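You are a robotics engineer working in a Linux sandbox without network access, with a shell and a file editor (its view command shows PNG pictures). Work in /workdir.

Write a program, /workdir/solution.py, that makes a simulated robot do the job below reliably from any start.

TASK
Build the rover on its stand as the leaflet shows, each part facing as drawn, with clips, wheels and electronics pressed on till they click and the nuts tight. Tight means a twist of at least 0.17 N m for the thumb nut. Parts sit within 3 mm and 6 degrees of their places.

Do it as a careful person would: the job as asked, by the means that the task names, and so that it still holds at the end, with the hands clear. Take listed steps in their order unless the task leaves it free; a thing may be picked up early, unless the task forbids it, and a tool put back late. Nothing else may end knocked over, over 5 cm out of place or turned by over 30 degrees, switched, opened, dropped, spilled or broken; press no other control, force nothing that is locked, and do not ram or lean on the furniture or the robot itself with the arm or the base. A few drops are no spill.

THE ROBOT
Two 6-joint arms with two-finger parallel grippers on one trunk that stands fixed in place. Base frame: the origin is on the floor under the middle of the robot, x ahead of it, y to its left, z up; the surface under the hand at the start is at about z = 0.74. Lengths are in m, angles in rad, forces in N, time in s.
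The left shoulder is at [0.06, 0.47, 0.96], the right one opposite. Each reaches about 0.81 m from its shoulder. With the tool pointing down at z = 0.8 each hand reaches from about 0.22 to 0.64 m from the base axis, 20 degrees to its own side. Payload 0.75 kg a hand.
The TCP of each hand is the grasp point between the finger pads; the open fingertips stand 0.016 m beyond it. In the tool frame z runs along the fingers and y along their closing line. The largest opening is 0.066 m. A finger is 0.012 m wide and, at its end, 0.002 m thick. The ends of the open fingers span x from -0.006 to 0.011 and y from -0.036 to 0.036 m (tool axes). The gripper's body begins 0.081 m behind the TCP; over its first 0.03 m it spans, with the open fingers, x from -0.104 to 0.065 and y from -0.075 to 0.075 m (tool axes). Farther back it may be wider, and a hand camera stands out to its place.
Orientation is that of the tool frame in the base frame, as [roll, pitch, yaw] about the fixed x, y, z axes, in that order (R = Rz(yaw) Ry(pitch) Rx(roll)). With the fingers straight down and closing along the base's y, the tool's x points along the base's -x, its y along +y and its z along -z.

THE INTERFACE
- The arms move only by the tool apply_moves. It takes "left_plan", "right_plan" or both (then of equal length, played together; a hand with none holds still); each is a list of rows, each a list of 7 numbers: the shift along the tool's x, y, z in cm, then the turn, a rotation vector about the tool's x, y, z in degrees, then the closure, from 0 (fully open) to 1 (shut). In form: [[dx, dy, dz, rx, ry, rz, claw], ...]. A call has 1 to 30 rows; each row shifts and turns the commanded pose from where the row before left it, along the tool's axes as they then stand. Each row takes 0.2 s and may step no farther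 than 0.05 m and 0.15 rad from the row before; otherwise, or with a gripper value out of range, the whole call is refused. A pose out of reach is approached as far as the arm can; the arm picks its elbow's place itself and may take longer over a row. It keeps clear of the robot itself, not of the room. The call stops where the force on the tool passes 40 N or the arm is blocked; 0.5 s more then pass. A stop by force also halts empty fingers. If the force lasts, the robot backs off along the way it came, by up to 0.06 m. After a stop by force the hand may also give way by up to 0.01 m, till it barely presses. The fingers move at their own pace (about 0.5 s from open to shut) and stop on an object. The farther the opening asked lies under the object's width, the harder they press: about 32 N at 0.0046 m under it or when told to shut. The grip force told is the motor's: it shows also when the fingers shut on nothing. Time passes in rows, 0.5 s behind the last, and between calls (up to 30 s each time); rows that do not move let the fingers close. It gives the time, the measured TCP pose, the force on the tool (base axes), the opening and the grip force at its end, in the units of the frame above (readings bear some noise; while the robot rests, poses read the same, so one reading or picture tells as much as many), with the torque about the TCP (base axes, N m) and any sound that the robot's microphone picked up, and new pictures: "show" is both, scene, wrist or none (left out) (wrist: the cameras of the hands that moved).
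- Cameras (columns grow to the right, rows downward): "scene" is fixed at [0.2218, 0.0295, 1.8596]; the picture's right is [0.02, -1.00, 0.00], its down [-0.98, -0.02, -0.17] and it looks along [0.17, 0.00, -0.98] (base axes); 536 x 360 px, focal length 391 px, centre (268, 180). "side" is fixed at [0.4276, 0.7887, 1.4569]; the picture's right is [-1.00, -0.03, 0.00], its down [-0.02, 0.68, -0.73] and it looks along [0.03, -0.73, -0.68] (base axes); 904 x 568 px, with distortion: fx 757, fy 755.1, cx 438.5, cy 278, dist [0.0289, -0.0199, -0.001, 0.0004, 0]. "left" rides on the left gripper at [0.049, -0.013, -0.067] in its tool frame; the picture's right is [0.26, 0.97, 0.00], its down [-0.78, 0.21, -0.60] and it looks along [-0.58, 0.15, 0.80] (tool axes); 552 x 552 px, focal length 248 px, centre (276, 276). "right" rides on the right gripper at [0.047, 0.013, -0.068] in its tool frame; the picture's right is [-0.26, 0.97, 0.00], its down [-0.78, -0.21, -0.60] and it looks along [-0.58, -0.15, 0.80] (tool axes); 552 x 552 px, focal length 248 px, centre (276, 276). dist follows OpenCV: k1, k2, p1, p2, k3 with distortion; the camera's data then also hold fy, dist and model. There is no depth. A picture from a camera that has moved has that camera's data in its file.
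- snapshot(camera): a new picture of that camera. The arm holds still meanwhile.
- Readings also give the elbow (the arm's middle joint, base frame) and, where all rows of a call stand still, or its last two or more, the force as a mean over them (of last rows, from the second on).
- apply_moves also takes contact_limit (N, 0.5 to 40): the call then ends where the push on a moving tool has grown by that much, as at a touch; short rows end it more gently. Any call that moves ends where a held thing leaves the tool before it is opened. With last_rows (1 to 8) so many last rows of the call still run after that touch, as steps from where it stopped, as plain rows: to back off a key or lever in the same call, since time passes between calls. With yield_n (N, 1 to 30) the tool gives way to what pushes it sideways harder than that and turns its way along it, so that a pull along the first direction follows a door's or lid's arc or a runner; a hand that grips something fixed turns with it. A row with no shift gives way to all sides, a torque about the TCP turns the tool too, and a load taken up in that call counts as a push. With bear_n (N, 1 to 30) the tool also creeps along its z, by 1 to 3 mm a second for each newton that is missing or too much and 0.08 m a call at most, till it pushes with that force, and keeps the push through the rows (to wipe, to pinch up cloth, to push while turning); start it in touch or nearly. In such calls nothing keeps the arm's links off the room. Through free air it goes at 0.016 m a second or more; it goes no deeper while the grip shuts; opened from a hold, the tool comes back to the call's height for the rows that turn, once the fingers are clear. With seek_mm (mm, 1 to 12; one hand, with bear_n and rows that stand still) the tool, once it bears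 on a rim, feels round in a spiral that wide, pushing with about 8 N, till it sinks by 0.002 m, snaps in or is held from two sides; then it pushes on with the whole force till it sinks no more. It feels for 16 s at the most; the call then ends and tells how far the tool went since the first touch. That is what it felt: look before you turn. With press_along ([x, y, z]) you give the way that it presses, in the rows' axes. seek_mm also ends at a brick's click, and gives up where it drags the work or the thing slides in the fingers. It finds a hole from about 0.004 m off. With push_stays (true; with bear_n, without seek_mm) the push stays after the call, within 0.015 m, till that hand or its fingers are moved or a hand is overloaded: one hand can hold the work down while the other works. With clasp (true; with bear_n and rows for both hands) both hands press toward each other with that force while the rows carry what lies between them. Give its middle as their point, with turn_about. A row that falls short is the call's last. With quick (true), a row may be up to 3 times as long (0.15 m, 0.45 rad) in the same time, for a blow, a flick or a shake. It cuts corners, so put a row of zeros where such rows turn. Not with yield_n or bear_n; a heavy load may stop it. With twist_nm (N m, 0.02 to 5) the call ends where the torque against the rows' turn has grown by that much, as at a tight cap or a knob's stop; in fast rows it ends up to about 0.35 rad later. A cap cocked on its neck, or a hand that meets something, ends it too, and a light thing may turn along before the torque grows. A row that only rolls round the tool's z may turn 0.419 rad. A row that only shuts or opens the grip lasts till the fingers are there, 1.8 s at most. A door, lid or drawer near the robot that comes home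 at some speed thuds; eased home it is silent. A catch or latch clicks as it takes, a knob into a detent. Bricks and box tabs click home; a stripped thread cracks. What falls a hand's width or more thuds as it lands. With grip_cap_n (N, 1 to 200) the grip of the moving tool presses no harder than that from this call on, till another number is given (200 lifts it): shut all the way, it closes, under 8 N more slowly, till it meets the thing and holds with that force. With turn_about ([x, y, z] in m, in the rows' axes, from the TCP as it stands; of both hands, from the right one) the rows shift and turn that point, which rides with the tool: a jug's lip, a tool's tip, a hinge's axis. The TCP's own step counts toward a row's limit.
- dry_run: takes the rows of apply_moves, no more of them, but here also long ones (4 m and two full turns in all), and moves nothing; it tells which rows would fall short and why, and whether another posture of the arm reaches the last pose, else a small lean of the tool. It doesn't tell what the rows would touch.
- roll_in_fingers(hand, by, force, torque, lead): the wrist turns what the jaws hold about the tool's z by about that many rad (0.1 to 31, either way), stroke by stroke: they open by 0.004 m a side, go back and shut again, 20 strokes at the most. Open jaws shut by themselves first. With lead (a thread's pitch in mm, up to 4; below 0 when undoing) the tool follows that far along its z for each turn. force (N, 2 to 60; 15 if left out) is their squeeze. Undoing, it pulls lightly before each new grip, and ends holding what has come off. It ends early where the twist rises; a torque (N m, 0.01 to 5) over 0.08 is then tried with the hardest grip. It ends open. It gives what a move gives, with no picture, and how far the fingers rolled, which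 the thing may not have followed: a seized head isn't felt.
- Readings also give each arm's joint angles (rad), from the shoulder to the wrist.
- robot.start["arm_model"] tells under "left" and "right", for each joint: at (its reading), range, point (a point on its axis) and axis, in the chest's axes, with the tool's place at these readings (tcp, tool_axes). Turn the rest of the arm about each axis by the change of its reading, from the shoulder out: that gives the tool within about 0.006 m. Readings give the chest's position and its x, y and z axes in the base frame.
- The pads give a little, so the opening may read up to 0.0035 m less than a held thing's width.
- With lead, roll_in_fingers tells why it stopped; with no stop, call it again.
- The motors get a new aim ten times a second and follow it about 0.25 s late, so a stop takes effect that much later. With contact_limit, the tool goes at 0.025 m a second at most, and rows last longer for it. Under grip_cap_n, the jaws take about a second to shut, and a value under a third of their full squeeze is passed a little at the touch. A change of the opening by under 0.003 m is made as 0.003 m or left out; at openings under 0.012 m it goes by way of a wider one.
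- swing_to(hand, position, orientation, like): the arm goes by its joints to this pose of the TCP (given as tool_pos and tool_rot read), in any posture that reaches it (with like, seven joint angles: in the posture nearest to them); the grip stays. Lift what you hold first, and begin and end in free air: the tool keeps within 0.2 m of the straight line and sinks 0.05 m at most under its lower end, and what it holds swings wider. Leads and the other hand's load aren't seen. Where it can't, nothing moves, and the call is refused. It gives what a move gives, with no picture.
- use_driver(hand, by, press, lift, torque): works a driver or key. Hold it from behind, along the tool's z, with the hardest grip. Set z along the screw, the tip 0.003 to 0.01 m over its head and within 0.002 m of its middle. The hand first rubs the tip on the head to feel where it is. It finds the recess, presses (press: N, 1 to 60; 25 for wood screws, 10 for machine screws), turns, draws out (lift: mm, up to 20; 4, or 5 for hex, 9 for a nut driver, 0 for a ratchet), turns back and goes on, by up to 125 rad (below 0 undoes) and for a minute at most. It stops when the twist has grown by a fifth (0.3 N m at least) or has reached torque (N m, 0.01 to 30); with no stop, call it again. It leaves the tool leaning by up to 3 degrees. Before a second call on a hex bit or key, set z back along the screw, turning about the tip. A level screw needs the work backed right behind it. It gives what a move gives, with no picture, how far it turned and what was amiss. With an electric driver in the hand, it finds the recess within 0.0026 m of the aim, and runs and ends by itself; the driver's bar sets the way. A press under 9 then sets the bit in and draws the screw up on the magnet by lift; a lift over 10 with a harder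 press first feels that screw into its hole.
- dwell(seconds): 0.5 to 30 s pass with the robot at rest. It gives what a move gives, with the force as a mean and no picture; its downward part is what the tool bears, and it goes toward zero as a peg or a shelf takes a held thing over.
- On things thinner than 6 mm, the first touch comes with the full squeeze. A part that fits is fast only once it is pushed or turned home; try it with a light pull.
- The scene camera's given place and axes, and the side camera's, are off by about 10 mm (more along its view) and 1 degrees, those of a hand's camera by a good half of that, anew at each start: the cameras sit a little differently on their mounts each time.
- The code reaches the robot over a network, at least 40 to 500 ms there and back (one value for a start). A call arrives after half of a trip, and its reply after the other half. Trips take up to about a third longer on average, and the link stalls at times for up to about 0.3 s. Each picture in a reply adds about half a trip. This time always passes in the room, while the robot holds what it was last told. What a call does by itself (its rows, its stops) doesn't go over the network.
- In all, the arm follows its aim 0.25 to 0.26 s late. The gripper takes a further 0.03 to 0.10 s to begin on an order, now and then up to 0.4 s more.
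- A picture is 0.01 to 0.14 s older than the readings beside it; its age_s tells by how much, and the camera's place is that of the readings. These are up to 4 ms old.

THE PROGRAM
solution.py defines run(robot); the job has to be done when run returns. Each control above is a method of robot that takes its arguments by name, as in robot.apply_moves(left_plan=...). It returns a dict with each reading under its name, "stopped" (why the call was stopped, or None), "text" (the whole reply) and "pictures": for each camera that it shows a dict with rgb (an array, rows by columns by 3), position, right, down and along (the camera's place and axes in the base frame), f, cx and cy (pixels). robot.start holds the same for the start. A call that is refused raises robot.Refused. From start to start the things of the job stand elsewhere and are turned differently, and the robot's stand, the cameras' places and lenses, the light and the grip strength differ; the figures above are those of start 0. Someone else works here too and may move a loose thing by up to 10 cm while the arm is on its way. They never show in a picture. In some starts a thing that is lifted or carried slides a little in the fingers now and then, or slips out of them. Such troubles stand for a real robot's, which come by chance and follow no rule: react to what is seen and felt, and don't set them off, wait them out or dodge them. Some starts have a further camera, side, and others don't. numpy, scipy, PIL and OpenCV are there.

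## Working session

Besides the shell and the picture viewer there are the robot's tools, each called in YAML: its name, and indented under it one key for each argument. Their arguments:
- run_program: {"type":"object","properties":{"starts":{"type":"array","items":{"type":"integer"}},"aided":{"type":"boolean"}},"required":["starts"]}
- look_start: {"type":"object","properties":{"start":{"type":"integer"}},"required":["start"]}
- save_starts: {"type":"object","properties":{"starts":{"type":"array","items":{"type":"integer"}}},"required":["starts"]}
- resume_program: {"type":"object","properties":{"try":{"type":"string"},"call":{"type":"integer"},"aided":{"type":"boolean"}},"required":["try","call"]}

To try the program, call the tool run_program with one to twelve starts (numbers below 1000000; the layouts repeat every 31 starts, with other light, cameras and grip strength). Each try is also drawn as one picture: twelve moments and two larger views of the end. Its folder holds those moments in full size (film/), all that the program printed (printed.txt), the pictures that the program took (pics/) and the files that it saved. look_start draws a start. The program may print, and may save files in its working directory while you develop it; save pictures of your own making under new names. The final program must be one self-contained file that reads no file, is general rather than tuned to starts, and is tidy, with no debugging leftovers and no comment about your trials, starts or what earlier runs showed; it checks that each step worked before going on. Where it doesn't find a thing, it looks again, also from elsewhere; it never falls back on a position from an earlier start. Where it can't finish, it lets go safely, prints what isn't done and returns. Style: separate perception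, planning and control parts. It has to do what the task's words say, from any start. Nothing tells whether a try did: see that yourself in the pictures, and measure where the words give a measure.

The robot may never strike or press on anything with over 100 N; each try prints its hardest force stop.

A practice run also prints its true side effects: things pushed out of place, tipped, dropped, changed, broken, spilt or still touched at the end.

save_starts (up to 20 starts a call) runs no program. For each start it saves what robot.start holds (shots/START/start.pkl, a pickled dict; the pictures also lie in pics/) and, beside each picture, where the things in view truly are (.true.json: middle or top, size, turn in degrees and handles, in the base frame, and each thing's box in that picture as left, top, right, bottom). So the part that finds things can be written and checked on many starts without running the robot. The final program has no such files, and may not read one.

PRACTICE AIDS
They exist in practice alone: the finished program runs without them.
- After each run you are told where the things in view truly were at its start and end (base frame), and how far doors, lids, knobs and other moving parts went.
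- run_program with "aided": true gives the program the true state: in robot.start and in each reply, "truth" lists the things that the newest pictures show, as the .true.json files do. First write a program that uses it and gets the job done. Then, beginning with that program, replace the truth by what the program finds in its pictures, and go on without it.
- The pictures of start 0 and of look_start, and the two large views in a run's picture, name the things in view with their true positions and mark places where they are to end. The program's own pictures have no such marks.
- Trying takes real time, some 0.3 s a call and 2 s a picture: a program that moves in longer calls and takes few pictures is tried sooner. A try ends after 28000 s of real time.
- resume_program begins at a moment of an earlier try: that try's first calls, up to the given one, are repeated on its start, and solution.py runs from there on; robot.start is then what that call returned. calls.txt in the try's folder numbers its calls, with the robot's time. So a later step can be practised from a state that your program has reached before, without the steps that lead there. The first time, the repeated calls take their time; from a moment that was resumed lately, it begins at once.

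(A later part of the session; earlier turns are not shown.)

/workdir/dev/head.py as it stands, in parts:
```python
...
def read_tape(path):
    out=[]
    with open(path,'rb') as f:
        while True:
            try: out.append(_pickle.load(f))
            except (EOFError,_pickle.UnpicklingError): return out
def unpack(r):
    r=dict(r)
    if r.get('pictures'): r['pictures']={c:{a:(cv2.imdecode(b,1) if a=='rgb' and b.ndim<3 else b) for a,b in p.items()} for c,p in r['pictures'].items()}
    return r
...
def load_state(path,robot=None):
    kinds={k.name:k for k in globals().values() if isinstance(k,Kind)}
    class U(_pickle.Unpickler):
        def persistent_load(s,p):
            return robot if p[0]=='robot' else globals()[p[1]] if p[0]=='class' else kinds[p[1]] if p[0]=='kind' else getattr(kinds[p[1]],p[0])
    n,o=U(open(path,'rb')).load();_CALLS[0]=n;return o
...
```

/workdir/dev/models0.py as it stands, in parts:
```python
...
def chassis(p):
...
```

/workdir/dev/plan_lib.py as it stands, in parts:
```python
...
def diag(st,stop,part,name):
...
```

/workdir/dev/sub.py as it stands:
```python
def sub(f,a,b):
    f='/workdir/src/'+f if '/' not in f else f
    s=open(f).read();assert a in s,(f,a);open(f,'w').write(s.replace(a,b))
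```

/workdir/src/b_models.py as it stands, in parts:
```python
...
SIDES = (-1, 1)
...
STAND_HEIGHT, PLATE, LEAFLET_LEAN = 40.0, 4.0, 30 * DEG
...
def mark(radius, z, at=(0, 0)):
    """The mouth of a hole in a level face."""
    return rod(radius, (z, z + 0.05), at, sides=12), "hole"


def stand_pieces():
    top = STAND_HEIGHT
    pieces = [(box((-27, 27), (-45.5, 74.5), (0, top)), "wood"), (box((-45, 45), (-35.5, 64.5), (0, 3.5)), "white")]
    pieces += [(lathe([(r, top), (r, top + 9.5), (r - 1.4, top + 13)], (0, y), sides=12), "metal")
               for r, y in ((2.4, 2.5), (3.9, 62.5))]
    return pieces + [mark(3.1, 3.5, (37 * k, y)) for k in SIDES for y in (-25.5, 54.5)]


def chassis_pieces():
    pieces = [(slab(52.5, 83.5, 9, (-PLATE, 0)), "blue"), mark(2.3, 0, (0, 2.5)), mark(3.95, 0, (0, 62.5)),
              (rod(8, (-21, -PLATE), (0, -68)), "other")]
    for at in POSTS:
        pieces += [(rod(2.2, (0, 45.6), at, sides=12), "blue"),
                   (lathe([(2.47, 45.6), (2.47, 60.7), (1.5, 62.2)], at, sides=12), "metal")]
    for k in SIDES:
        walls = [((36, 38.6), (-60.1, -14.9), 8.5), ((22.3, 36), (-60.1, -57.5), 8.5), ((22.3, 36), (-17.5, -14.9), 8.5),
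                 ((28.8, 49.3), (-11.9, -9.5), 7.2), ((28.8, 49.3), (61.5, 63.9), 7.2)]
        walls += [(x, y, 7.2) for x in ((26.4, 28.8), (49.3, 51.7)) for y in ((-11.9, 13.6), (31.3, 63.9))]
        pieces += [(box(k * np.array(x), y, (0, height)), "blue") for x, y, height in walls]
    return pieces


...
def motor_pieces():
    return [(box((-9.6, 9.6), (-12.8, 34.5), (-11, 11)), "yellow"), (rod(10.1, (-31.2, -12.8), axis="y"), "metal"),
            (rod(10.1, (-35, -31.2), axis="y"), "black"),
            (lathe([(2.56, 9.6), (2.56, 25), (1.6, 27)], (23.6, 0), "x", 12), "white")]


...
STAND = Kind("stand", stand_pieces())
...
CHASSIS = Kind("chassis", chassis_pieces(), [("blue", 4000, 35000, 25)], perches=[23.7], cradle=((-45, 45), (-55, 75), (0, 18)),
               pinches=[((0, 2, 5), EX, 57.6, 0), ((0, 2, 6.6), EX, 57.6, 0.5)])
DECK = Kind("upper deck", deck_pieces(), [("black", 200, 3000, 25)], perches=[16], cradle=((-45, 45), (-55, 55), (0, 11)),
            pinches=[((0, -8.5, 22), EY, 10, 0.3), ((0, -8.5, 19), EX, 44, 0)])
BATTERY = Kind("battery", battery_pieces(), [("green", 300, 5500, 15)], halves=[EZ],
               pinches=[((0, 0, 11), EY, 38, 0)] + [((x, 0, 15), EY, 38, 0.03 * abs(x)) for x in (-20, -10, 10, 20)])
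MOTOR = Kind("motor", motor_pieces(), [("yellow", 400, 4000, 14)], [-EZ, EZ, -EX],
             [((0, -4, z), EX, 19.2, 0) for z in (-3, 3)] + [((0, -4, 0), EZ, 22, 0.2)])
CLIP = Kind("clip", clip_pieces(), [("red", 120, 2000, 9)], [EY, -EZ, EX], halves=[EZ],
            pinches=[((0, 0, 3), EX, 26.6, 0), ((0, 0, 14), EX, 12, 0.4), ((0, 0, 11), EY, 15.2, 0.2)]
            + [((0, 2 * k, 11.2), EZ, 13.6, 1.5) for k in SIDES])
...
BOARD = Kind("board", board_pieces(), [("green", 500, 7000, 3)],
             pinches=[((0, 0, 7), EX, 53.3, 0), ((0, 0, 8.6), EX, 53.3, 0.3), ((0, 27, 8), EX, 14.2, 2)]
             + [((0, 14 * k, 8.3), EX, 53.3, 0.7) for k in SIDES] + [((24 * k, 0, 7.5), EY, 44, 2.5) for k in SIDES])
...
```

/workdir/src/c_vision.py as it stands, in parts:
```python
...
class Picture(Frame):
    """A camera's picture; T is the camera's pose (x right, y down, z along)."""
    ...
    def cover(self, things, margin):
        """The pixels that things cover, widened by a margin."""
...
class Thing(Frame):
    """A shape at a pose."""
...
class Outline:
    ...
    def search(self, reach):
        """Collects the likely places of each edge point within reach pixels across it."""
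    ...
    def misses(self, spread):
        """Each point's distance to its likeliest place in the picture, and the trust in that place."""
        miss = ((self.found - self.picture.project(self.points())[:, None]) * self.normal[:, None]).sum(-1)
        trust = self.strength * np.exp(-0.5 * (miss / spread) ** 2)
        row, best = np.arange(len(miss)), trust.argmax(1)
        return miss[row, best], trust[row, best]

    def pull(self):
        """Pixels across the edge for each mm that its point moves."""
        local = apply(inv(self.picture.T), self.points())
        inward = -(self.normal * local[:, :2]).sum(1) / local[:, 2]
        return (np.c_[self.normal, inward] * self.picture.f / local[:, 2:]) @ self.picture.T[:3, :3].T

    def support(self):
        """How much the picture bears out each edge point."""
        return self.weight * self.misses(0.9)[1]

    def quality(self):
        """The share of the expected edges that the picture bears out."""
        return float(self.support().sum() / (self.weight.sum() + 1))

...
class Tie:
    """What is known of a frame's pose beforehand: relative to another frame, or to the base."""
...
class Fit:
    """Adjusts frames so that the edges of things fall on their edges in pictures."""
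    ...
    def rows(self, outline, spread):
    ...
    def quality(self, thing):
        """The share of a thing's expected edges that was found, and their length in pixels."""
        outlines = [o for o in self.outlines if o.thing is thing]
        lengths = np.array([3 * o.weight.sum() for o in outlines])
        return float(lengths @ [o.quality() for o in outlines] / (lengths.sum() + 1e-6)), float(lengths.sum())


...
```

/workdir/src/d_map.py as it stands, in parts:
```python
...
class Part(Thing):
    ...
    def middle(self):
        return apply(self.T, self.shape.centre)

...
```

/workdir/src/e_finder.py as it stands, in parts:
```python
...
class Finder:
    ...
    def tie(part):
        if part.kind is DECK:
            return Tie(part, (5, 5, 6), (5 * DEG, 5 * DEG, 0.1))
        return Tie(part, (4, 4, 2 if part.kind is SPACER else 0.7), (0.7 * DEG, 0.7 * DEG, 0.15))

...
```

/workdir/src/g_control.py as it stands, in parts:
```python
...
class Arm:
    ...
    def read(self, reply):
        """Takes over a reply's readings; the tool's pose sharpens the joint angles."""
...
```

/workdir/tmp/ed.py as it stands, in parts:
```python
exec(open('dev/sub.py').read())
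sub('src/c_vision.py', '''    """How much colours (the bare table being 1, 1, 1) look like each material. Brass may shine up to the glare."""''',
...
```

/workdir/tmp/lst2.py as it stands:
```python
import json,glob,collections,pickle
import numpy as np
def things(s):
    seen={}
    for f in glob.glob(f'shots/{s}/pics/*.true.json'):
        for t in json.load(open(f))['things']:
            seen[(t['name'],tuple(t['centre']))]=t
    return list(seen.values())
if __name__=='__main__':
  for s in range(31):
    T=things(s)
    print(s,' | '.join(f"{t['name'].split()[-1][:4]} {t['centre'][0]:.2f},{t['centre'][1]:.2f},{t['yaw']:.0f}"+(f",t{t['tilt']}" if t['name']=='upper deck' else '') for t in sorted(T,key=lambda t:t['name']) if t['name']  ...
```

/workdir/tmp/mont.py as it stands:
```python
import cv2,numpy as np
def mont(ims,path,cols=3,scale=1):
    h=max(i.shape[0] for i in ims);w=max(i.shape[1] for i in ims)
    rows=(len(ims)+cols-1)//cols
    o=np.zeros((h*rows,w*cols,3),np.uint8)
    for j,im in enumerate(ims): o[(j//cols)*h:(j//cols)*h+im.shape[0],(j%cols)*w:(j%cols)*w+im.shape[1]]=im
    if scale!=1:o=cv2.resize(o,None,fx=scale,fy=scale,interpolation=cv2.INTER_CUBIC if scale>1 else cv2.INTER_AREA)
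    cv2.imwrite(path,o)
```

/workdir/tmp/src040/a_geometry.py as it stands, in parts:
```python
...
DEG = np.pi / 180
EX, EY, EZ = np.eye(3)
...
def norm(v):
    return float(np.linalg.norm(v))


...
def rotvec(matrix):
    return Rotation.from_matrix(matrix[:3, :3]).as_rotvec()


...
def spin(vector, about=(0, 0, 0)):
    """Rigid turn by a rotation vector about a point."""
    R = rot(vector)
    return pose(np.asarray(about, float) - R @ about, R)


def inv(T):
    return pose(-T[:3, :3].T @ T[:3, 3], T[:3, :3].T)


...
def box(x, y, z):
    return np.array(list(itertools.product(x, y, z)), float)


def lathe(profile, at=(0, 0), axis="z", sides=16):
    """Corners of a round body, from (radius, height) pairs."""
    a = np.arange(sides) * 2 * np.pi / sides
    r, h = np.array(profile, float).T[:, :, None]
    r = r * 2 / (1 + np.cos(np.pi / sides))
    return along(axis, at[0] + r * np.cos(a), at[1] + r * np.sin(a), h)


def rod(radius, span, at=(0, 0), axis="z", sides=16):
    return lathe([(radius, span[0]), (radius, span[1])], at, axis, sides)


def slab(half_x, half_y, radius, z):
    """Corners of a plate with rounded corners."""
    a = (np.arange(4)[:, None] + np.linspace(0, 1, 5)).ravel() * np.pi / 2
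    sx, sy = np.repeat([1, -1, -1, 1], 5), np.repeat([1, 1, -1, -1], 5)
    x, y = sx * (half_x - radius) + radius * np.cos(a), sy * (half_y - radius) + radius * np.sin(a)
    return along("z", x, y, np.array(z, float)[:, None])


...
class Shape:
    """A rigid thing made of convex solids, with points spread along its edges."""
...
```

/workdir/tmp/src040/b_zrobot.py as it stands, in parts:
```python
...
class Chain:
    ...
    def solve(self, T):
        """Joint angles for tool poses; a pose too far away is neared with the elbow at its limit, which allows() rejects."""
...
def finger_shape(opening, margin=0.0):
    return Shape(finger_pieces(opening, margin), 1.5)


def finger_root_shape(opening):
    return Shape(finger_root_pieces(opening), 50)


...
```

```bash
cd /workdir && cat dev/shapefit.py | head -70
```

```text
import sys,pickle,json,os,time
sys.path[:0]=['src','tmp','dev']
from models0 import *
import models0
exec(open('src/c_vision.py').read())
from mont import mont
np.set_printoptions(precision=2,suppress=True,linewidth=200)
log=pickle.load(open('runs/008_start23/log.pkl','rb'))
MASK={}
for h in ('left','right'):
    st=np.array([r['pictures'][h]['rgb'].max(-1) for n,hh,r in log if hh==h])
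    MASK[h]=cv2.dilate((np.percentile(st,70,axis=0)<90).astype('u1'),np.ones((7,7)))
def pic(i):
    n,h,r=log[i];p=Picture(r['pictures'][h]);p.hidden=MASK[h];p.T0=p.T.copy();p.i=i;p.hand=h;return p
def overlay(p,outs,sc=2,size=None,pad=25):
    uv=np.vstack([p.project(o.points()) for o in outs]+[np.zeros((0,2))])
    if not len(uv): uv=np.array([[200,200],[300,300.]])
    c=(uv.min(0)+uv.max(0))/2;half=np.ptp(uv,axis=0).max()/2+pad
    if size: sc=size/(2*half)
    M=np.array([[sc,0,-(c[0]-half)*sc],[0,sc,-(c[1]-half)*sc]])
    im=cv2.warpAffine(p.rgb[...,::-1].copy(),M,(int(2*half*sc+.5),)*2,flags=cv2.INTER_CUBIC)
    for o in outs:
        if not len(o.index):continue
        t=o.misses(0.9)[1]
        for q,tt in zip(p.project(o.points())@M[:,:2].T+M[:,2],t):
            cv2.circle(im,tuple((q*16).astype(int)),10,(0,255,0) if tt>0.3 else (0,0,255),-1,cv2.LINE_AA,4)
    cv2.putText(im,'%s %s'%(getattr(p,'i',''),' '.join('%.2f'%o.quality() for o in outs[:4])),(5,20),0,0.6,(0,255,255),2)
    return im
def coarse(p,th,rng=36,yaws=(0,),scales=(0,)):
    """turn camera so that the outline matches best"""
    best=None;T0=p.T.copy();c=apply(th.T,th.shape.centre)
    gx=cv2.Sobel(p.colour,-1,1,0)/8;gy=cv2.Sobel(p.colour,-1,0,1)/8
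    ch=[]
    for a in np.arange(8)*np.pi/8:
        g=np.sqrt(((gx*np.cos(a)+gy*np.sin(a))**2).mean(-1));g2=np.sqrt(((gx*np.sin(a)-gy*np.cos(a))**2).mean(-1))
        e=np.maximum(g-g2,0);e=e/(e+0.03)*(p.hidden==0);ch.append(cv2.GaussianBlur(e.astype('f4'),(0,0),1.5))
    ch=np.pad(np.array(ch),((0,0),(rng+2,)*2,(rng+2,)*2))
    for yw in yaws:
      for s in scales:
        p.T=pose([0,0,s])@spin([0,0,yw*DEG],c)@T0
        o=Outline(p,th,most=200);uv=np.rint(p.project(o.points())).astype(int)
        k=np.rint(np.arctan2(o.normal[:,1],o.normal[:,0])/np.pi*8).astype(int)%8
        S=sum(w*ch[kk,v+2:v+2*rng+3,u+2:u+2*rng+3] for (u,v),kk,w in zip(uv,k,o.weight))/(o.weight.sum()+1)
        if np.ndim(S)==0: continue
        v,u=np.unravel_index(S.argmax(),S.shape)
        if best is None or S.max()>best[0]:
            c0=p.project(c);a=p.rays(c0);b=p.rays(c0+[u-rng,v-rng])
            best=(S.max(),pose(p.T[:3,3],turn_onto(b,a)@p.T[:3,:3]))
    p.T=best[1];return best[0]
def build(name,par): return getattr(models0,name)(NS(**par))
def shapefit(name,par,T,pics,fixed=(),reaches=(4,3,2,2,2),prior=3.0,spacing=1.5,camsig=(15,5*DEG),extra=()):
    names=[k for k in par if k not in fixed];p0=dict(par)
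    for reach in reaches:
        sh=Shape(build(name,par),spacing);th=Thing(sh,T)
        D=[]
        for k in names:
            q=dict(par);q[k]+=1e-3
            dV=(np.vstack([c for c,m in build(name,q)])-sh.corners)/1e-3
            D.append((dV[sh.ends[:,0]]*(1-sh.share)+dV[sh.ends[:,1]]*sh.share)@T[:3,:3].T)
        D=np.array(D);n=len(names)
        outs=[Outline(p,th,extra,most=1500) for p in pics]
        for o in outs:o.search(reach)
        for sp in (0.6,0.45,0.3):
            H=np.eye(n)/prior**2;b=np.array([p0[k]-par[k] for k in names])/prior**2;back=[]
            for p,o in zip(pics,outs):
                Tc=p.T;p.T=p.T0;tie=Tie(p,*camsig);p.T=Tc
                F=Fit([(p,th)],[tie]);s=max(0.6,sp*reach)
                A,r=F.rows(o,s);A2,r2=F.tie_rows(tie)
                m,t=o.misses(s);w=np.sqrt(t*o.weight)/(1.3*s)
                B=np.einsum('kni,ni->nk',D[:,o.index],o.pull())*w[:,None]
```

```bash
cd /workdir && cat > dev/refit.py <<'E'
# refit(kind, build, params, samples): refines a kind's dimensions from the pictures of recorded runs
exec(open('/workdir/dev/lib.py').read())
from types import SimpleNamespace as NS
def samples(kind,runs,every=3,near=190,want=lambda things,held:True,loads=False):
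    out=[]
    for run in runs:
        tape={t[0]:t for t in read_tape(run+'/tape.pkl')};n=0
        for f in sorted(glob.glob(run+'/looks/*.pkl'),key=lambda f:int(f.split('/')[-1][:-4])):
            c=int(f.split('/')[-1][:-4]);T,ff,cen,hand,op,mount,things,held=load_state(f)
            own=[t for t in (things if loads or not held else things[:-1]) if t.kind is kind and norm(t.middle()-T[:3,3])<near]
            if not own or not want(things,held) or not tape[c][3].get('pictures'): continue
            n+=1
            if n%every: continue
            p=Picture(unpack(tape[c][3])['pictures'][hand]);p.T=T;tool=inv(mount)
            p.hidden=p.cover([Thing(finger_root_shape(op),T@tool)],10);p.riders=[Thing(finger_shape(op,0.7),tool)]
            p.name=f'{run[-11:]}:{c}'
            out.append([p,own[0].T,[t for t in things if t is not own[0]]])
    return out
def refit(build,par,S,fixed=(),reaches=(5,3,2,2),prior=3.0,least=0.35):
    names=[k for k in par if k not in fixed];p0=dict(par);n=len(names)
    for reach in reaches:
        sh=Shape(build(NS(**par)),2.0);D=[]
        for k in names:
            dV=(np.vstack([c for c,m in build(NS(**{**par,k:par[k]+1e-3}))])-sh.corners)/1e-3
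            D.append(dV[sh.ends[:,0]]*(1-sh.share)+dV[sh.ends[:,1]]*sh.share)
        D=np.array(D);H=np.eye(n)/prior**2;b=np.array([p0[k]-par[k] for k in names])/prior**2;qs=[]
        for s in S:
            p,T,others=s;th=Thing(sh,T);tie=Tie(th,2,2*DEG);F=Fit([(p,th)],[tie],others).run(2,1200);o=F.outlines[0];s[1]=th.T
            if len(o.index)<20 or o.quality()<least: continue
            qs.append(o.quality());o.search(reach);sp=max(0.6,0.4*reach)
            A,r=F.rows(o,sp);m,t=o.misses(sp);w=np.sqrt(t*o.weight)/(1.3*sp)
            B=np.einsum('kni,ni->nk',D[:,o.index]@th.T[:3,:3].T,o.pull())*w[:,None]
            N=np.linalg.inv(A.T@A+tie.weights.T@tie.weights);X=B.T@A
            H+=B.T@B-X@N@X.T;b+=B.T@r-X@N@A.T@r
        d=np.linalg.solve(H,b);sd=np.sqrt(np.diag(np.linalg.inv(H)))
        for k,x in zip(names,d): par[k]+=x*1.3
        print('reach',reach,len(qs),'q %.3f'%np.mean(qs),'step %.2f'%np.abs(d).max(),flush=True)
    print(' '.join(f'{k}={par[k]:.2f}({par[k]-p0[k]:+.2f}~{s:.2f})' for k,s in zip(names,sd)))
    return par
E
cat > tmp/rc.py <<'E'
exec(open('/workdir/dev/refit.py').read())
def build(p):
    pieces = [(slab(p.hx, p.hy, 9, (-p.plate, 0)), "blue"), mark(2.3, 0, (0, p.h1)), mark(3.95, 0, (0, p.h2))]
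    for at in [(p.rx,p.ry),(-p.rx,p.ry),(p.fx,p.fy),(-p.fx,p.fy)]:
        pieces += [(rod(p.pr, (0, p.pz), at, sides=12), "blue"), (lathe([(p.tr, p.pz), (p.tr, p.tz), (1.5, p.tz+1.5)], at, sides=12), "metal")]
    for k in SIDES:
        walls = [((p.bx0, p.bx1), (p.by0, p.by3), p.bh), ((p.bx, p.bx0), (p.by0, p.by1), p.bh2), ((p.bx, p.bx0), (p.by2, p.by3), p.bh2),
                 ((p.x1, p.x2), (p.y0, p.y1), p.hf), ((p.x1, p.x2), (p.y4, p.y5), p.hr),
                 ((p.x0,p.x1),(p.y0,p.y2),p.hif),((p.x0,p.x1),(p.y3,p.y5),p.hir),((p.x2,p.x3),(p.y0,p.y2),p.hof),((p.x2,p.x3),(p.y3,p.y5),p.hor)]
        pieces += [(box(k * np.array(x), y, (0, height)), "blue") for x, y, height in walls]
    return pieces
par=dict(hx=52.5,hy=83.5,plate=4,h1=2.5,h2=62.5,rx=43,ry=73.5,fx=38,fy=-71.5,pr=2.2,pz=45.6,tr=2.47,tz=60.7,bx0=36,bx1=38.6,bx=22.3,by0=-60.1,by1=-57.5,by2=-17.5,by3=-14.9,bh=8.5,bh2=8.5,
 x0=26.4,x1=28.8,x2=49.3,x3=51.7,y0=-11.9,y1=-9.5,y2=13.6,y3=31.3,y4=61.5,y5=63.9,hf=8.5,hr=8.5,hif=9.5,hir=9.5,hof=8,hor=8)
S=samples(CHASSIS,sorted(glob.glob('/workdir/runs/04[02]_start*')),every=5,want=lambda th,held:sum(t.kind is CLIP and t.T[2,3]>780 for t in th)==0 and sum(t.kind is MOTOR and t.T[2,3]>780 for t in th)<=1 and not(held and th[-1].kind in (CLIP,)))
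print(len(S));S=S[::max(1,len(S)//130)]
par=refit(build,par,S,fixed=('hy','rx','ry'),reaches=(6,5,3,2,2))
E
time python3 tmp/rc.py
```

```text
112
reach 6 104 q 0.584 step 1.08
reach 5 105 q 0.659 step 0.17
reach 3 105 q 0.665 step 0.11
reach 2 105 q 0.668 step 0.03
reach 2 105 q 0.669 step 0.02
hx=52.49(-0.01~0.01) plate=4.06(+0.06~0.07) h1=3.22(+0.72~0.05) h2=61.90(-0.60~0.03) fx=38.01(+0.01~0.02) fy=-71.55(-0.05~0.03) pr=2.42(+0.22~0.01) pz=45.75(+0.15~0.03) tr=2.48(+0.01~0.01) tz=60.59(-0.11~0.03) bx0=35.70(-0.30~0.02) bx1=38.38(-0.22~0.02) bx=22.10(-0.20~0.04) by0=-60.03(+0.07~0.04) by1=-57.20(+0.30~0.04) by2=-17.82(-0.32~0.04) by3=-15.07(-0.17~0.03) bh=8.82(+0.32~0.05) bh2=8.77(+0.27~0.06) x0=26.14(-0.26~0.01) x1=28.91(+0.11~0.01) x2=49.12(-0.18~0.01) x3=52.02(+0.32~0.01) y0=-12.02(-0.12~0.02) y1=-9.24(+0.26~0.03) y2=13.76(+0.16~0.03) y3=31.23(-0.07~0.03) y4=61.21(-0.29~0.02) y5=63.96(+0.06~0.03) hf=7.71(-0.79~0.07) hr=7.74(-0.76~0.05) hif=10.73(+1.23~0.05) hir=10.69(+1.19~0.04) hof=6.75(-1.25~0.03) hor=6.73(-1.27~0.03)
real	0m20.699s
user	0m23.879s
sys	0m4.398s
```

```bash
cd /workdir && cat > tmp/rm.py <<'E'
exec(open('/workdir/dev/refit.py').read())
runs=sorted(glob.glob('/workdir/runs/04[02]_start*'))
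def motor(p):
    return [(box((-p.hx, p.hx), (p.y1, p.y2), (-11, 11)), "yellow"), (rod(p.r, (p.y0, p.y1), axis="y"), "metal"),
            (rod(p.r2, (p.ye, p.y0), axis="y"), "black"),
            (lathe([(p.sr, p.hx), (p.sr, p.s1), (p.sr2, p.s2)], (p.sy, 0), "x", 12), "white")]
def motor2(p):
    return [(box((-p.hx, p.hx), (p.y1, p.y2), (-p.hz, p.hz)), "yellow")]+motor(p)[1:]
S=samples(MOTOR,runs,every=3,near=170,want=lambda th,held:not any(t.kind is CLIP and t.T[2,3]>780 for t in th) and not held);print(len(S));S=S[::max(1,len(S)//150)]
refit(motor2,dict(hx=9.6,hz=11,y1=-12.8,y2=34.5,y0=-31.2,ye=-35,r=10.1,r2=10.1,sr=2.56,s1=25,s2=27,sr2=1.6,sy=23.6),S,fixed=('hz',))
def battery(p): return [(slab(p.hx, p.hy, p.r, (0, p.h)), "green"), (box((-p.lx, p.lx), (-p.ly, p.ly), (p.h, p.h+.2)), "white")]
S=samples(BATTERY,runs,every=6,near=170,want=lambda th,held:not any(t.kind is DECK and t.T[2,3]>780 for t in th) and not held);print(len(S));S=S[::max(1,len(S)//100)]
refit(battery,dict(hx=35,hy=19,r=4.3,h=20.4,lx=25,ly=13),S,fixed=('hx',))
def deck(p):
    pieces = [(slab(52.5, p.hy, 9, (-p.plate, 0)), "white"), (box((-p.ax, p.ax), (p.ay0, p.ay1), (p.az0, p.az1)), "black"),
              (rod(p.br, (0, p.bz), (0, p.by)), "black"), mark(p.bm, p.bz, (0, p.by)),
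              (box((-p.sx, p.sx), (p.sy0, p.sy1), (0, p.sz)), "black"),
              (box((-p.mx, p.mx), (p.my0, p.my1), (p.sz, p.sz+.05)), "hole")]
    pieces += [mark(p.hr, 0, at) for at in [(p.rx,p.ry),(-p.rx,p.ry),(p.fx,p.fy),(-p.fx,p.fy)]]
    for k in SIDES:
        pieces += [(box((p.ax0 * k, p.ax * k), (p.ay0, p.ay1), (0, p.az0)), "black")]
        for y in (p.py0, p.py1):
            pieces += [(rod(p.r1, (0, p.z1), (p.px * k, y), sides=12), "metal"),
                       (lathe([(p.r2, p.z1), (p.r2, p.z2), (p.r3, p.z3)], (p.px * k, y), sides=8), "metal")]
    return pieces
S=samples(DECK,runs,every=4,near=170,want=lambda th,held:not any(t.kind is BOARD and t.T[2,3]>780 for t in th[:len(th)-held]));print(len(S));S=S[::max(1,len(S)//130)]
refit(deck,dict(hy=83.5,plate=4,ax=22,ax0=14,ay0=-13.5,ay1=-3.5,az0=18,az1=27.6,br=9,bz=8.4,by=-37.5,bm=4.26,sx=10.9,sy0=-74.4,sy1=-64.4,sz=9.8,mx=6.2,my0=-70.7,my1=-68.1,hr=2.9,rx=43,ry=73.5,fx=38,fy=-71.5,py0=16.5,py1=72.5,px=21,r1=3.5,z1=4.8,r2=1.5,z2=9.4,r3=.75,z3=10.9),S,fixed=('hy',))
def board(p):
    pieces = [(slab(p.hx, 34, 3.3, (0, p.t)), "green"), (box((-p.ux, p.ux), (p.uy0, p.uy1), (p.t, p.uz)), "white"),
              (box((-p.cx, p.cx), (p.cy0, p.cy1), (p.t, p.cz)), "hole")]
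    for k in SIDES:
        pieces += [(box((p.ex0 * k, p.ex1 * k), (p.ey0, p.ey1), (p.t, p.ez)), "black")]
        pieces += [mark(p.mr, p.t, (p.mx * k, y)) for y in (p.my0, p.my1)]
    return pieces
S=samples(BOARD,runs,every=1,near=170,loads=True);print(len(S));S=S[::max(1,len(S)//130)]
refit(board,dict(hx=26.7,t=1.6,ux=7.1,uy0=19.9,uy1=34,uz=12,cx=6.9,cy0=-8.9,cy1=4.9,cz=2.8,ex0=21.5,ex1=26.6,ey0=-22,ey1=22,ez=10.1,mr=1.9,mx=21,my0=-28,my1=28),S,fixed=('t',))
def stand(p):
    pieces = [(box((-27, 27), (p.y0, p.y1), (0, p.top)), "wood"), (box((-p.px, p.px), (p.py0, p.py1), (0, p.pz)), "white")]
    pieces += [(lathe([(r, p.top), (r, p.top + p.z1), (r - p.dr, p.top + p.z2)], (0, y), sides=12), "metal") for r, y in ((p.ra, 2.5), (p.rb, p.yb))]
    return pieces + [mark(3.1, p.pz, (p.sx * k, y)) for k in SIDES for y in (p.sy0, p.sy1)]
S=samples(STAND,runs,every=1,near=200,want=lambda th,held:not any(t.kind is CHASSIS and t.T[2,3]>770 for t in th));print(len(S));S=S[::max(1,len(S)//130)]
refit(stand,dict(y0=-45.5,y1=74.5,top=40,px=45,py0=-35.5,py1=64.5,pz=3.5,z1=9.5,z2=13,dr=1.4,ra=2.4,rb=3.9,yb=62.5,sx=37,sy0=-25.5,sy1=54.5),S)
E
time python3 tmp/rm.py | grep -v "^reach [53]"
```

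```text
89
reach 2 82 q 0.742 step 0.18
reach 2 83 q 0.740 step 0.17
hx=9.77(+0.17~0.02) y1=-12.80(+0.00~0.22) y2=35.20(+0.70~0.23) y0=-31.50(-0.30~0.22) ye=-35.55(-0.55~0.22) r=10.20(+0.10~0.03) r2=10.12(+0.02~0.03) sr=2.52(-0.04~0.01) s1=26.78(+1.78~0.08) s2=27.77(+0.77~0.10) sr2=1.01(-0.59~0.20) sy=24.08(+0.48~0.22)
43
reach 2 42 q 0.839 step 0.06
reach 2 42 q 0.840 step 0.03
hy=19.01(+0.01~0.03) r=4.05(-0.25~0.09) h=20.68(+0.28~0.14) lx=25.06(+0.06~0.02) ly=13.06(+0.06~0.02)
420
reach 2 136 q 0.613 step 0.13
reach 2 137 q 0.618 step 0.18
plate=4.18(+0.18~0.02) ax=21.84(-0.16~0.01) ax0=14.11(+0.11~0.02) ay0=-13.41(+0.09~0.03) ay1=-3.65(-0.15~0.03) az0=18.03(+0.03~0.03) az1=27.74(+0.14~0.03) br=8.96(-0.04~0.01) bz=8.59(+0.19~0.04) by=-37.51(-0.01~0.02) bm=4.36(+0.10~0.02) sx=10.91(+0.01~0.02) sy0=-74.33(+0.07~0.02) sy1=-64.57(-0.17~0.02) sz=9.78(-0.02~0.04) mx=5.88(-0.32~0.07) my0=-69.85(+0.85~0.06) my1=-67.95(+0.15~0.04) hr=3.00(+0.10~0.03) rx=42.84(-0.16~0.07) ry=73.38(-0.12~0.06) fx=37.91(-0.09~0.05) fy=-71.46(+0.04~0.05) py0=16.43(-0.07~0.03) py1=72.46(-0.04~0.02) px=20.98(-0.02~0.01) r1=3.53(+0.03~0.01) z1=4.82(+0.02~0.02) r2=1.56(+0.06~0.01) z2=9.69(+0.29~0.05) r3=0.87(+0.12~0.02) z3=10.76(-0.14~0.03)
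413
reach 2 136 q 0.667 step 0.05
reach 2 136 q 0.667 step 0.01
hx=26.53(-0.17~0.01) ux=7.08(-0.02~0.01) uy0=19.93(+0.03~0.03) uy1=34.09(+0.09~0.03) uz=11.93(-0.07~0.03) cx=7.04(+0.14~0.01) cy0=-8.89(+0.01~0.02) cy1=5.04(+0.14~0.02) cz=2.88(+0.08~0.03) ex0=21.52(+0.02~0.01) ex1=26.52(-0.08~0.01) ey0=-21.95(+0.05~0.02) ey1=22.05(+0.05~0.02) ez=10.12(+0.02~0.02) mr=1.92(+0.02~0.01) mx=20.99(-0.01~0.01) my0=-28.00(-0.00~0.02) my1=28.01(+0.01~0.02)
205
reach 2 176 q 0.725 step 0.30
reach 2 177 q 0.723 step 0.15
y0=-45.59(-0.09~0.05) y1=74.49(-0.01~0.05) top=39.74(-0.26~0.06) px=45.11(+0.11~0.02) py0=-35.63(-0.13~0.05) py1=64.56(+0.06~0.05) pz=3.82(+0.32~0.06) z1=10.76(+1.26~0.08) z2=12.98(-0.02~0.04) dr=1.40(+0.00~0.03) ra=2.46(+0.06~0.03) rb=3.98(+0.08~0.02) yb=62.48(-0.02~0.05) sx=37.05(+0.05~0.02) sy0=-25.55(-0.05~0.05) sy1=54.50(-0.00~0.05)
real	1m7.644s
user	0m57.953s
sys	0m8.365s
```

```bash
cd /workdir
python3 - <<'E'
exec(open('dev/sub.py').read())
sub('src/b_models.py','''        pieces += [(rod(2.2, (0, 45.6), at, sides=12), "blue"),''','''        pieces += [(rod(2.4, (0, 45.6), at, sides=12), "blue"),''')
sub('src/b_models.py','''        walls = [((36, 38.6), (-60.1, -14.9), 8.5), ((22.3, 36), (-60.1, -57.5), 8.5), ((22.3, 36), (-17.5, -14.9), 8.5),
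                 ((28.8, 49.3), (-11.9, -9.5), 7.2), ((28.8, 49.3), (61.5, 63.9), 7.2)]
        walls += [(x, y, 7.2) for x in ((26.4, 28.8), (49.3, 51.7)) for y in ((-11.9, 13.6), (31.3, 63.9))]
''','''        walls = [((35.7, 38.4), (-60, -15), 8.8), ((22.1, 35.7), (-60, -57.2), 8.8), ((22.1, 35.7), (-17.8, -15), 8.8),
                 ((28.9, 49.1), (-12, -9.2), 7.8), ((28.9, 49.1), (61.2, 64), 7.8)]
        walls += [(x, y, height) for x, height in (((26.1, 28.9), 10.7), ((49.1, 52), 6.8)) for y in ((-12, 13.8), (31.2, 64))]
''')
sub('src/b_models.py','(r, top + 9.5)','(r, top + 10.7)')
sub('src/b_models.py','(2.56, 25), (1.6, 27)','(2.56, 26), (1.6, 27.1)')
E
cat > tmp/tip.py <<'E'
exec(open('/workdir/dev/lib.py').read())
import re
def tipping(picture,chassis,side,others):
    results=[]
    for angle in (0,4,8,13):
        trial=Thing(chassis.shape,chassis.T@spin(angle*side*DEG*EY,(27*side,0,-PLATE)))
        fit=Fit([(picture,trial)],[Tie(trial,1.5,2*DEG)],others).run(5,400)
        results.append((fit.outlines[0].support().sum(),fit.outlines[0].quality(),side*rotvec(inv(chassis.T)@trial.T)[1]/DEG,rotvec(inv(chassis.T)@trial.T)[0]/DEG))
    return results
for run in sorted(glob.glob('/workdir/runs/%s'%sys.argv[1])):
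    tape={t[0]:t for t in read_tape(run+'/tape.pkl')};kind=''
    for l in open(run+'/log.txt',errors='ignore'):
        if '] plan ' in l: kind=' '.join(l.split('] plan ')[1].split('|')[0].split()[:-1])
        if kind!='motor' or not('] probe' in l or '] advance' in l): continue
        c=int(l[1:].split()[0]);a=[np.array(x.split(),float) for x in re.findall(r'\[([-0-9. e]+)\]',l.split(']',1)[1])]
        T,ff,cen,hand,op,mount,things,held=load_state(f'{run}/looks/{c}.pkl')
        p=Picture(unpack(tape[c][3])['pictures'][hand]);p.T=T;tool=inv(mount)
        p.hidden=p.cover([Thing(finger_root_shape(op),T@tool)],10);p.riders=[Thing(finger_shape(op,0.7),tool)]
        ch=[t for t in things if t.kind is CHASSIS][0];side=np.sign((inv(ch.T)@things[-1].T)[0,3])
        r=tipping(p,ch,side,[t for t in things if t is not ch]);b=max(r)
        print(run[-11:],c,l.split('] ')[1][:5],'short %.1f f %.1f'%(a[-2].max(),a[-1][2]),'tip %.1f pitch %.1f q %.2f sup %.0f (flat %.0f)'%(b[2],b[3],b[1],b[0],r[0][0]))
E
(python3 tmp/tip.py "042_start[79]*" > tmp/o1.txt & python3 tmp/tip.py "042_start6[256]" > tmp/o2.txt; wait); cat tmp/o1.txt tmp/o2.txt | cut -c10-
```

```text
70 202 probe short 7.3 f 9.4 tip 0.0 pitch -0.2 q 0.66 sup 210 (flat 210)
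70 208 probe short 4.8 f 3.4 tip -0.1 pitch -0.1 q 0.67 sup 223 (flat 223)
70 209 advan short 0.7 f 2.8 tip -0.0 pitch -0.1 q 0.63 sup 215 (flat 215)
70 228 probe short 1.4 f 2.4 tip -0.1 pitch 0.1 q 0.63 sup 197 (flat 197)
70 229 advan short 0.2 f 6.1 tip -0.0 pitch 0.1 q 0.65 sup 201 (flat 201)
71 136 probe short 7.1 f 7.0 tip 0.4 pitch -0.0 q 0.67 sup 247 (flat 247)
71 142 probe short 0.3 f 2.8 tip 0.0 pitch 0.0 q 0.65 sup 266 (flat 266)
71 160 probe short 0.4 f 3.0 tip -0.2 pitch 0.1 q 0.53 sup 174 (flat 174)
72 152 probe short 4.9 f 6.0 tip 5.4 pitch -0.3 q 0.59 sup 112 (flat 82)
72 153 advan short 2.5 f 6.6 tip 11.2 pitch -0.3 q 0.51 sup 80 (flat 60)
75 231 probe short 0.5 f 4.2 tip 0.1 pitch 0.3 q 0.61 sup 233 (flat 233)
75 248 probe short 3.9 f 3.3 tip -0.0 pitch 0.2 q 0.56 sup 179 (flat 179)
75 249 advan short 0.7 f 4.6 tip -0.0 pitch 0.2 q 0.55 sup 185 (flat 185)
90 165 probe short 6.8 f 5.8 tip 0.2 pitch 0.1 q 0.66 sup 241 (flat 241)
90 171 probe short 6.6 f 6.9 tip 0.5 pitch 0.1 q 0.67 sup 233 (flat 233)
90 177 probe short 10.6 f 11.7 tip 0.0 pitch 0.0 q 0.67 sup 253 (flat 253)
90 183 probe short 6.7 f 8.0 tip 0.0 pitch 0.0 q 0.66 sup 237 (flat 237)
90 189 probe short 6.8 f 6.5 tip 0.1 pitch 0.0 q 0.67 sup 245 (flat 245)
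90 195 probe short 1.4 f 3.1 tip 0.0 pitch 0.0 q 0.66 sup 245 (flat 245)
90 196 advan short 0.4 f 5.1 tip 0.0 pitch 0.1 q 0.65 sup 241 (flat 241)
90 214 probe short 10.3 f 11.9 tip -0.1 pitch -0.2 q 0.64 sup 185 (flat 185)
90 220 probe short 10.5 f 8.4 tip -0.1 pitch -0.2 q 0.64 sup 192 (flat 192)
90 226 probe short 1.4 f 3.3 tip -0.1 pitch -0.1 q 0.64 sup 203 (flat 203)
90 227 advan short 0.7 f -0.9 tip -0.1 pitch -0.2 q 0.64 sup 209 (flat 209)
92 182 probe short 1.3 f 5.3 tip -0.1 pitch 0.1 q 0.64 sup 145 (flat 145)
92 183 advan short 1.1 f 9.3 tip -0.1 pitch 0.0 q 0.61 sup 147 (flat 147)
92 200 probe short 5.6 f 7.0 tip 4.9 pitch 0.0 q 0.63 sup 138 (flat 116)
92 206 probe short 6.3 f 8.7 tip 1.4 pitch -0.0 q 0.57 sup 128 (flat 128)
92 212 probe short 7.0 f 7.5 tip 0.3 pitch 0.2 q 0.63 sup 137 (flat 137)
92 218 probe short 5.2 f 8.8 tip 2.6 pitch 0.0 q 0.60 sup 136 (flat 136)
92 224 probe short 4.1 f 9.6 tip 0.5 pitch 0.1 q 0.62 sup 138 (flat 138)
92 225 advan short 3.1 f 11.8 tip 0.8 pitch 0.1 q 0.62 sup 140 (flat 140)
92 231 probe short 5.0 f 5.8 tip 1.7 pitch 0.1 q 0.62 sup 120 (flat 119)
92 237 probe short 5.7 f 5.2 tip 2.0 pitch 0.1 q 0.63 sup 127 (flat 126)
92 243 probe short 5.5 f 5.2 tip 2.2 pitch 0.1 q 0.63 sup 125 (flat 125)
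92 249 probe short 6.6 f 8.1 tip 0.5 pitch 0.1 q 0.59 sup 119 (flat 119)
92 255 probe short 1.5 f 7.1 tip 10.9 pitch 0.3 q 0.54 sup 90 (flat 77)
92 256 advan short 1.6 f 5.7 tip 10.8 pitch 0.3 q 0.52 sup 81 (flat 57)
62 199 probe short 6.6 f 7.7 tip 0.5 pitch -0.0 q 0.74 sup 188 (flat 188)
62 205 probe short 6.5 f 7.7 tip 0.5 pitch -0.0 q 0.73 sup 189 (flat 189)
62 211 probe short 6.6 f 8.3 tip 0.4 pitch -0.0 q 0.71 sup 189 (flat 189)
62 217 probe short 2.6 f 3.6 tip -0.1 pitch -0.1 q 0.71 sup 176 (flat 176)
62 218 advan short 0.3 f 5.3 tip -0.2 pitch -0.1 q 0.71 sup 171 (flat 171)
62 235 probe short 0.5 f 2.9 tip 0.1 pitch 0.1 q 0.67 sup 153 (flat 152)
65 234 probe short 7.1 f 7.2 tip 0.5 pitch -0.1 q 0.56 sup 172 (flat 172)
65 240 probe short 7.0 f 7.1 tip 0.6 pitch -0.0 q 0.59 sup 177 (flat 177)
65 246 probe short 11.4 f 13.1 tip -0.1 pitch -0.0 q 0.61 sup 182 (flat 182)
65 252 probe short 6.6 f 8.8 tip 3.2 pitch 0.0 q 0.58 sup 178 (flat 84)
65 258 probe short 12.1 f 10.6 tip -0.1 pitch -0.0 q 0.60 sup 174 (flat 174)
65 264 probe short 2.1 f 4.1 tip -0.0 pitch -0.1 q 0.57 sup 177 (flat 177)
65 265 advan short -1.1 f 2.2 tip -0.0 pitch -0.1 q 0.59 sup 199 (flat 199)
65 283 probe short 2.7 f 2.7 tip 0.1 pitch 0.3 q 0.66 sup 228 (flat 228)
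65 284 advan short 0.5 f 3.0 tip 0.1 pitch 0.3 q 0.63 sup 221 (flat 220)
66 119 probe short 4.6 f 7.0 tip 3.7 pitch -0.2 q 0.56 sup 161 (flat 107)
66 120 advan short 3.6 f 7.1 tip 6.0 pitch -0.2 q 0.54 sup 145 (flat 96)
66 126 probe short 5.5 f 8.9 tip 6.2 pitch -0.1 q 0.55 sup 149 (flat 108)
66 132 probe short 7.2 f 5.4 tip 4.5 pitch -0.1 q 0.53 sup 141 (flat 97)
66 138 probe short 6.8 f 8.0 tip 0.6 pitch -0.1 q 0.56 sup 172 (flat 172)
66 144 probe short 5.6 f 7.0 tip 6.0 pitch -0.1 q 0.53 sup 141 (flat 113)
66 150 probe short 6.1 f 7.5 tip 6.1 pitch -0.1 q 0.56 sup 148 (flat 112)
66 156 probe short 6.2 f 7.0 tip 4.0 pitch -0.1 q 0.55 sup 152 (flat 90)
66 162 probe short 3.2 f 3.0 tip 0.1 pitch -0.0 q 0.55 sup 174 (flat 174)
66 163 advan short -0.1 f 2.9 tip 0.2 pitch -0.1 q 0.55 sup 181 (flat 181)
66 180 probe short 6.1 f 10.2 tip -0.2 pitch -0.4 q 0.55 sup 126 (flat 126)
66 186 probe short 8.4 f 10.6 tip 0.2 pitch -0.1 q 0.58 sup 124 (flat 124)
66 192 probe short 6.0 f 8.6 tip 0.0 pitch -0.1 q 0.55 sup 136 (flat 136)
66 198 probe short 10.4 f 12.9 tip 0.0 pitch -0.1 q 0.56 sup 133 (flat 133)
66 204 probe short 10.4 f 14.9 tip 0.1 pitch -0.1 q 0.59 sup 145 (flat 145)
66 210 probe short 2.2 f 2.9 tip -0.0 pitch -0.1 q 0.56 sup 148 (flat 148)
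66 211 advan short 0.1 f 3.7 tip -0.0 pitch -0.2 q 0.56 sup 144 (flat 144)
```

```bash
cd /workdir && for d in runs/038_* runs/040_* runs/042_*; do echo "${d:5}: $(grep -a TROUBLE $d/log.txt | sed -E 's/.*TROUBLE (the )?//' | sort | uniq -c | sort -rn | awk '{$1=$1};1' | tr '\n' ';' | cut -c1-230) => $(grep -a -E 'built|Not done' $d/printed.txt | cut -c1-25)"; done
```

```text
038_start35: 1 thumb nut is not properly between the fingers; => The rover is built.
038_start45: 9 no thumb nut can be brought to its seat;1 arm was stopped on its way;1 arm was stopped; => Not done: thumb nut, boar
038_start46: 5 no wheel can be brought to its seat;2 wheel is not properly between the fingers;1 wheel is not where it was;1 wheel does not go home in its seat;1 motor is not where it was; => Not done: wheel, spacer, 
038_start47: 4 no wheel can be brought to its seat;3 arm was stopped;1 wheel is not where it was;1 wheel has shifted in the fingers; => Not done: wheel, spacer, 
038_start49: 9 wheel is not properly between the fingers;1 arm was stopped on its way;1 arm was stopped; => Not done: wheel, spacer, 
038_start51: 2 thumb nut has slipped; => The rover is built.
038_start52: 8 no wheel can be brought to its seat;1 wheel is not in its seat;1 motor is not where it was; => Not done: wheel, spacer, 
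038_start53: 11 no free way;1 motor is not where it was; => Not done: motor, motor, c
040_start31: 4 there was no way to put the wheel aside;3 no wheel could be brought to its seat;2 wheel is not in its seat; => Not done: wheel, wheel, s
040_start32: 2 spacer has shifted in the fingers;1 beacon does not go home in its seat; => The rover is built.
040_start33: 8 no hand can press the wheel on;1 wheel does not go home in its seat; => Not done: wheel, wheel, s
040_start38: 1 there was no way to put the clip aside; => The rover is built.
040_start44: 8 no board could be brought to its seat;1 clip is not where it was;1 board is not properly between the fingers; => Not done: board, beacon, 
040_start48: 1 spacer sits askew; => The rover is built.
040_start55: 1 thumb nut is not where it was;1 spacer sits askew;1 no spacer could be brought to its seat; => The rover is built.
040_start56: 1 motor is not where it was;1 arm was stopped; => The rover is built.
040_start58:  => The rover is built.
040_start59: 9 sensor is not properly between the fingers;1 spacer has shifted in the fingers; => Not done: sensor
040_start60: 1 clip is not properly between the fingers; => The rover is built.
040_start61: 9 no clip could be brought to its seat;2 clip is not where it was;1 upper deck is not where it was;1 stand is not where it seemed to be;1 arm was stopped; => Not done: clip, wheel, wh
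042_start62: 8 no spacer could be brought to its seat;2 spacer has shifted in the fingers;1 there was no way to put the spacer aside;1 spacer is not where it was;1 spacer does not go home in its seat; => Not done: spacer, upper d
042_start64: 9 wheel does not go home in its seat; => Not done: wheel, wheel, s
042_start65: 9 no spacer could be brought to its seat;2 there was no way to put the spacer aside;1 wheel has shifted in the fingers; => Not done: spacer, upper d
042_start66: 1 arm was stopped; => The rover is built.
042_start67:  => The rover is built.
042_start68: 9 no spacer could be brought to its seat;1 spacer is not where it was;1 spacer has shifted in the fingers;1 spacer does not go home in its seat; => Not done: spacer, upper d
042_start70: 8 no spacer could be brought to its seat;1 there was no way to put the spacer aside; => Not done: spacer, upper d
042_start71:  => The rover is built.
042_start72: 8 no motor could be brought to its seat;1 motor is not in its seat; => Not done: motor, motor, c
042_start75: 9 no spacer could be brought to its seat;1 there was no way to put the spacer aside;1 spacer is not where it was;1 spacer has shifted in the fingers;1 spacer does not go home in its seat;1 arm was stopped on its way; => Not done: spacer, upper d
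042_start90: 7 no free way;2 spacer is not where it was;2 spacer does not go home in its seat;2 no spacer could be brought to its seat;1 spacer is not properly between the fingers;1 spacer has shifted in the fingers;1 battery is not where it w => Not done: spacer, spacer,
042_start92: 8 no motor could be brought to its seat;1 motor is not in its seat; => Not done: motor, clip, cl
```

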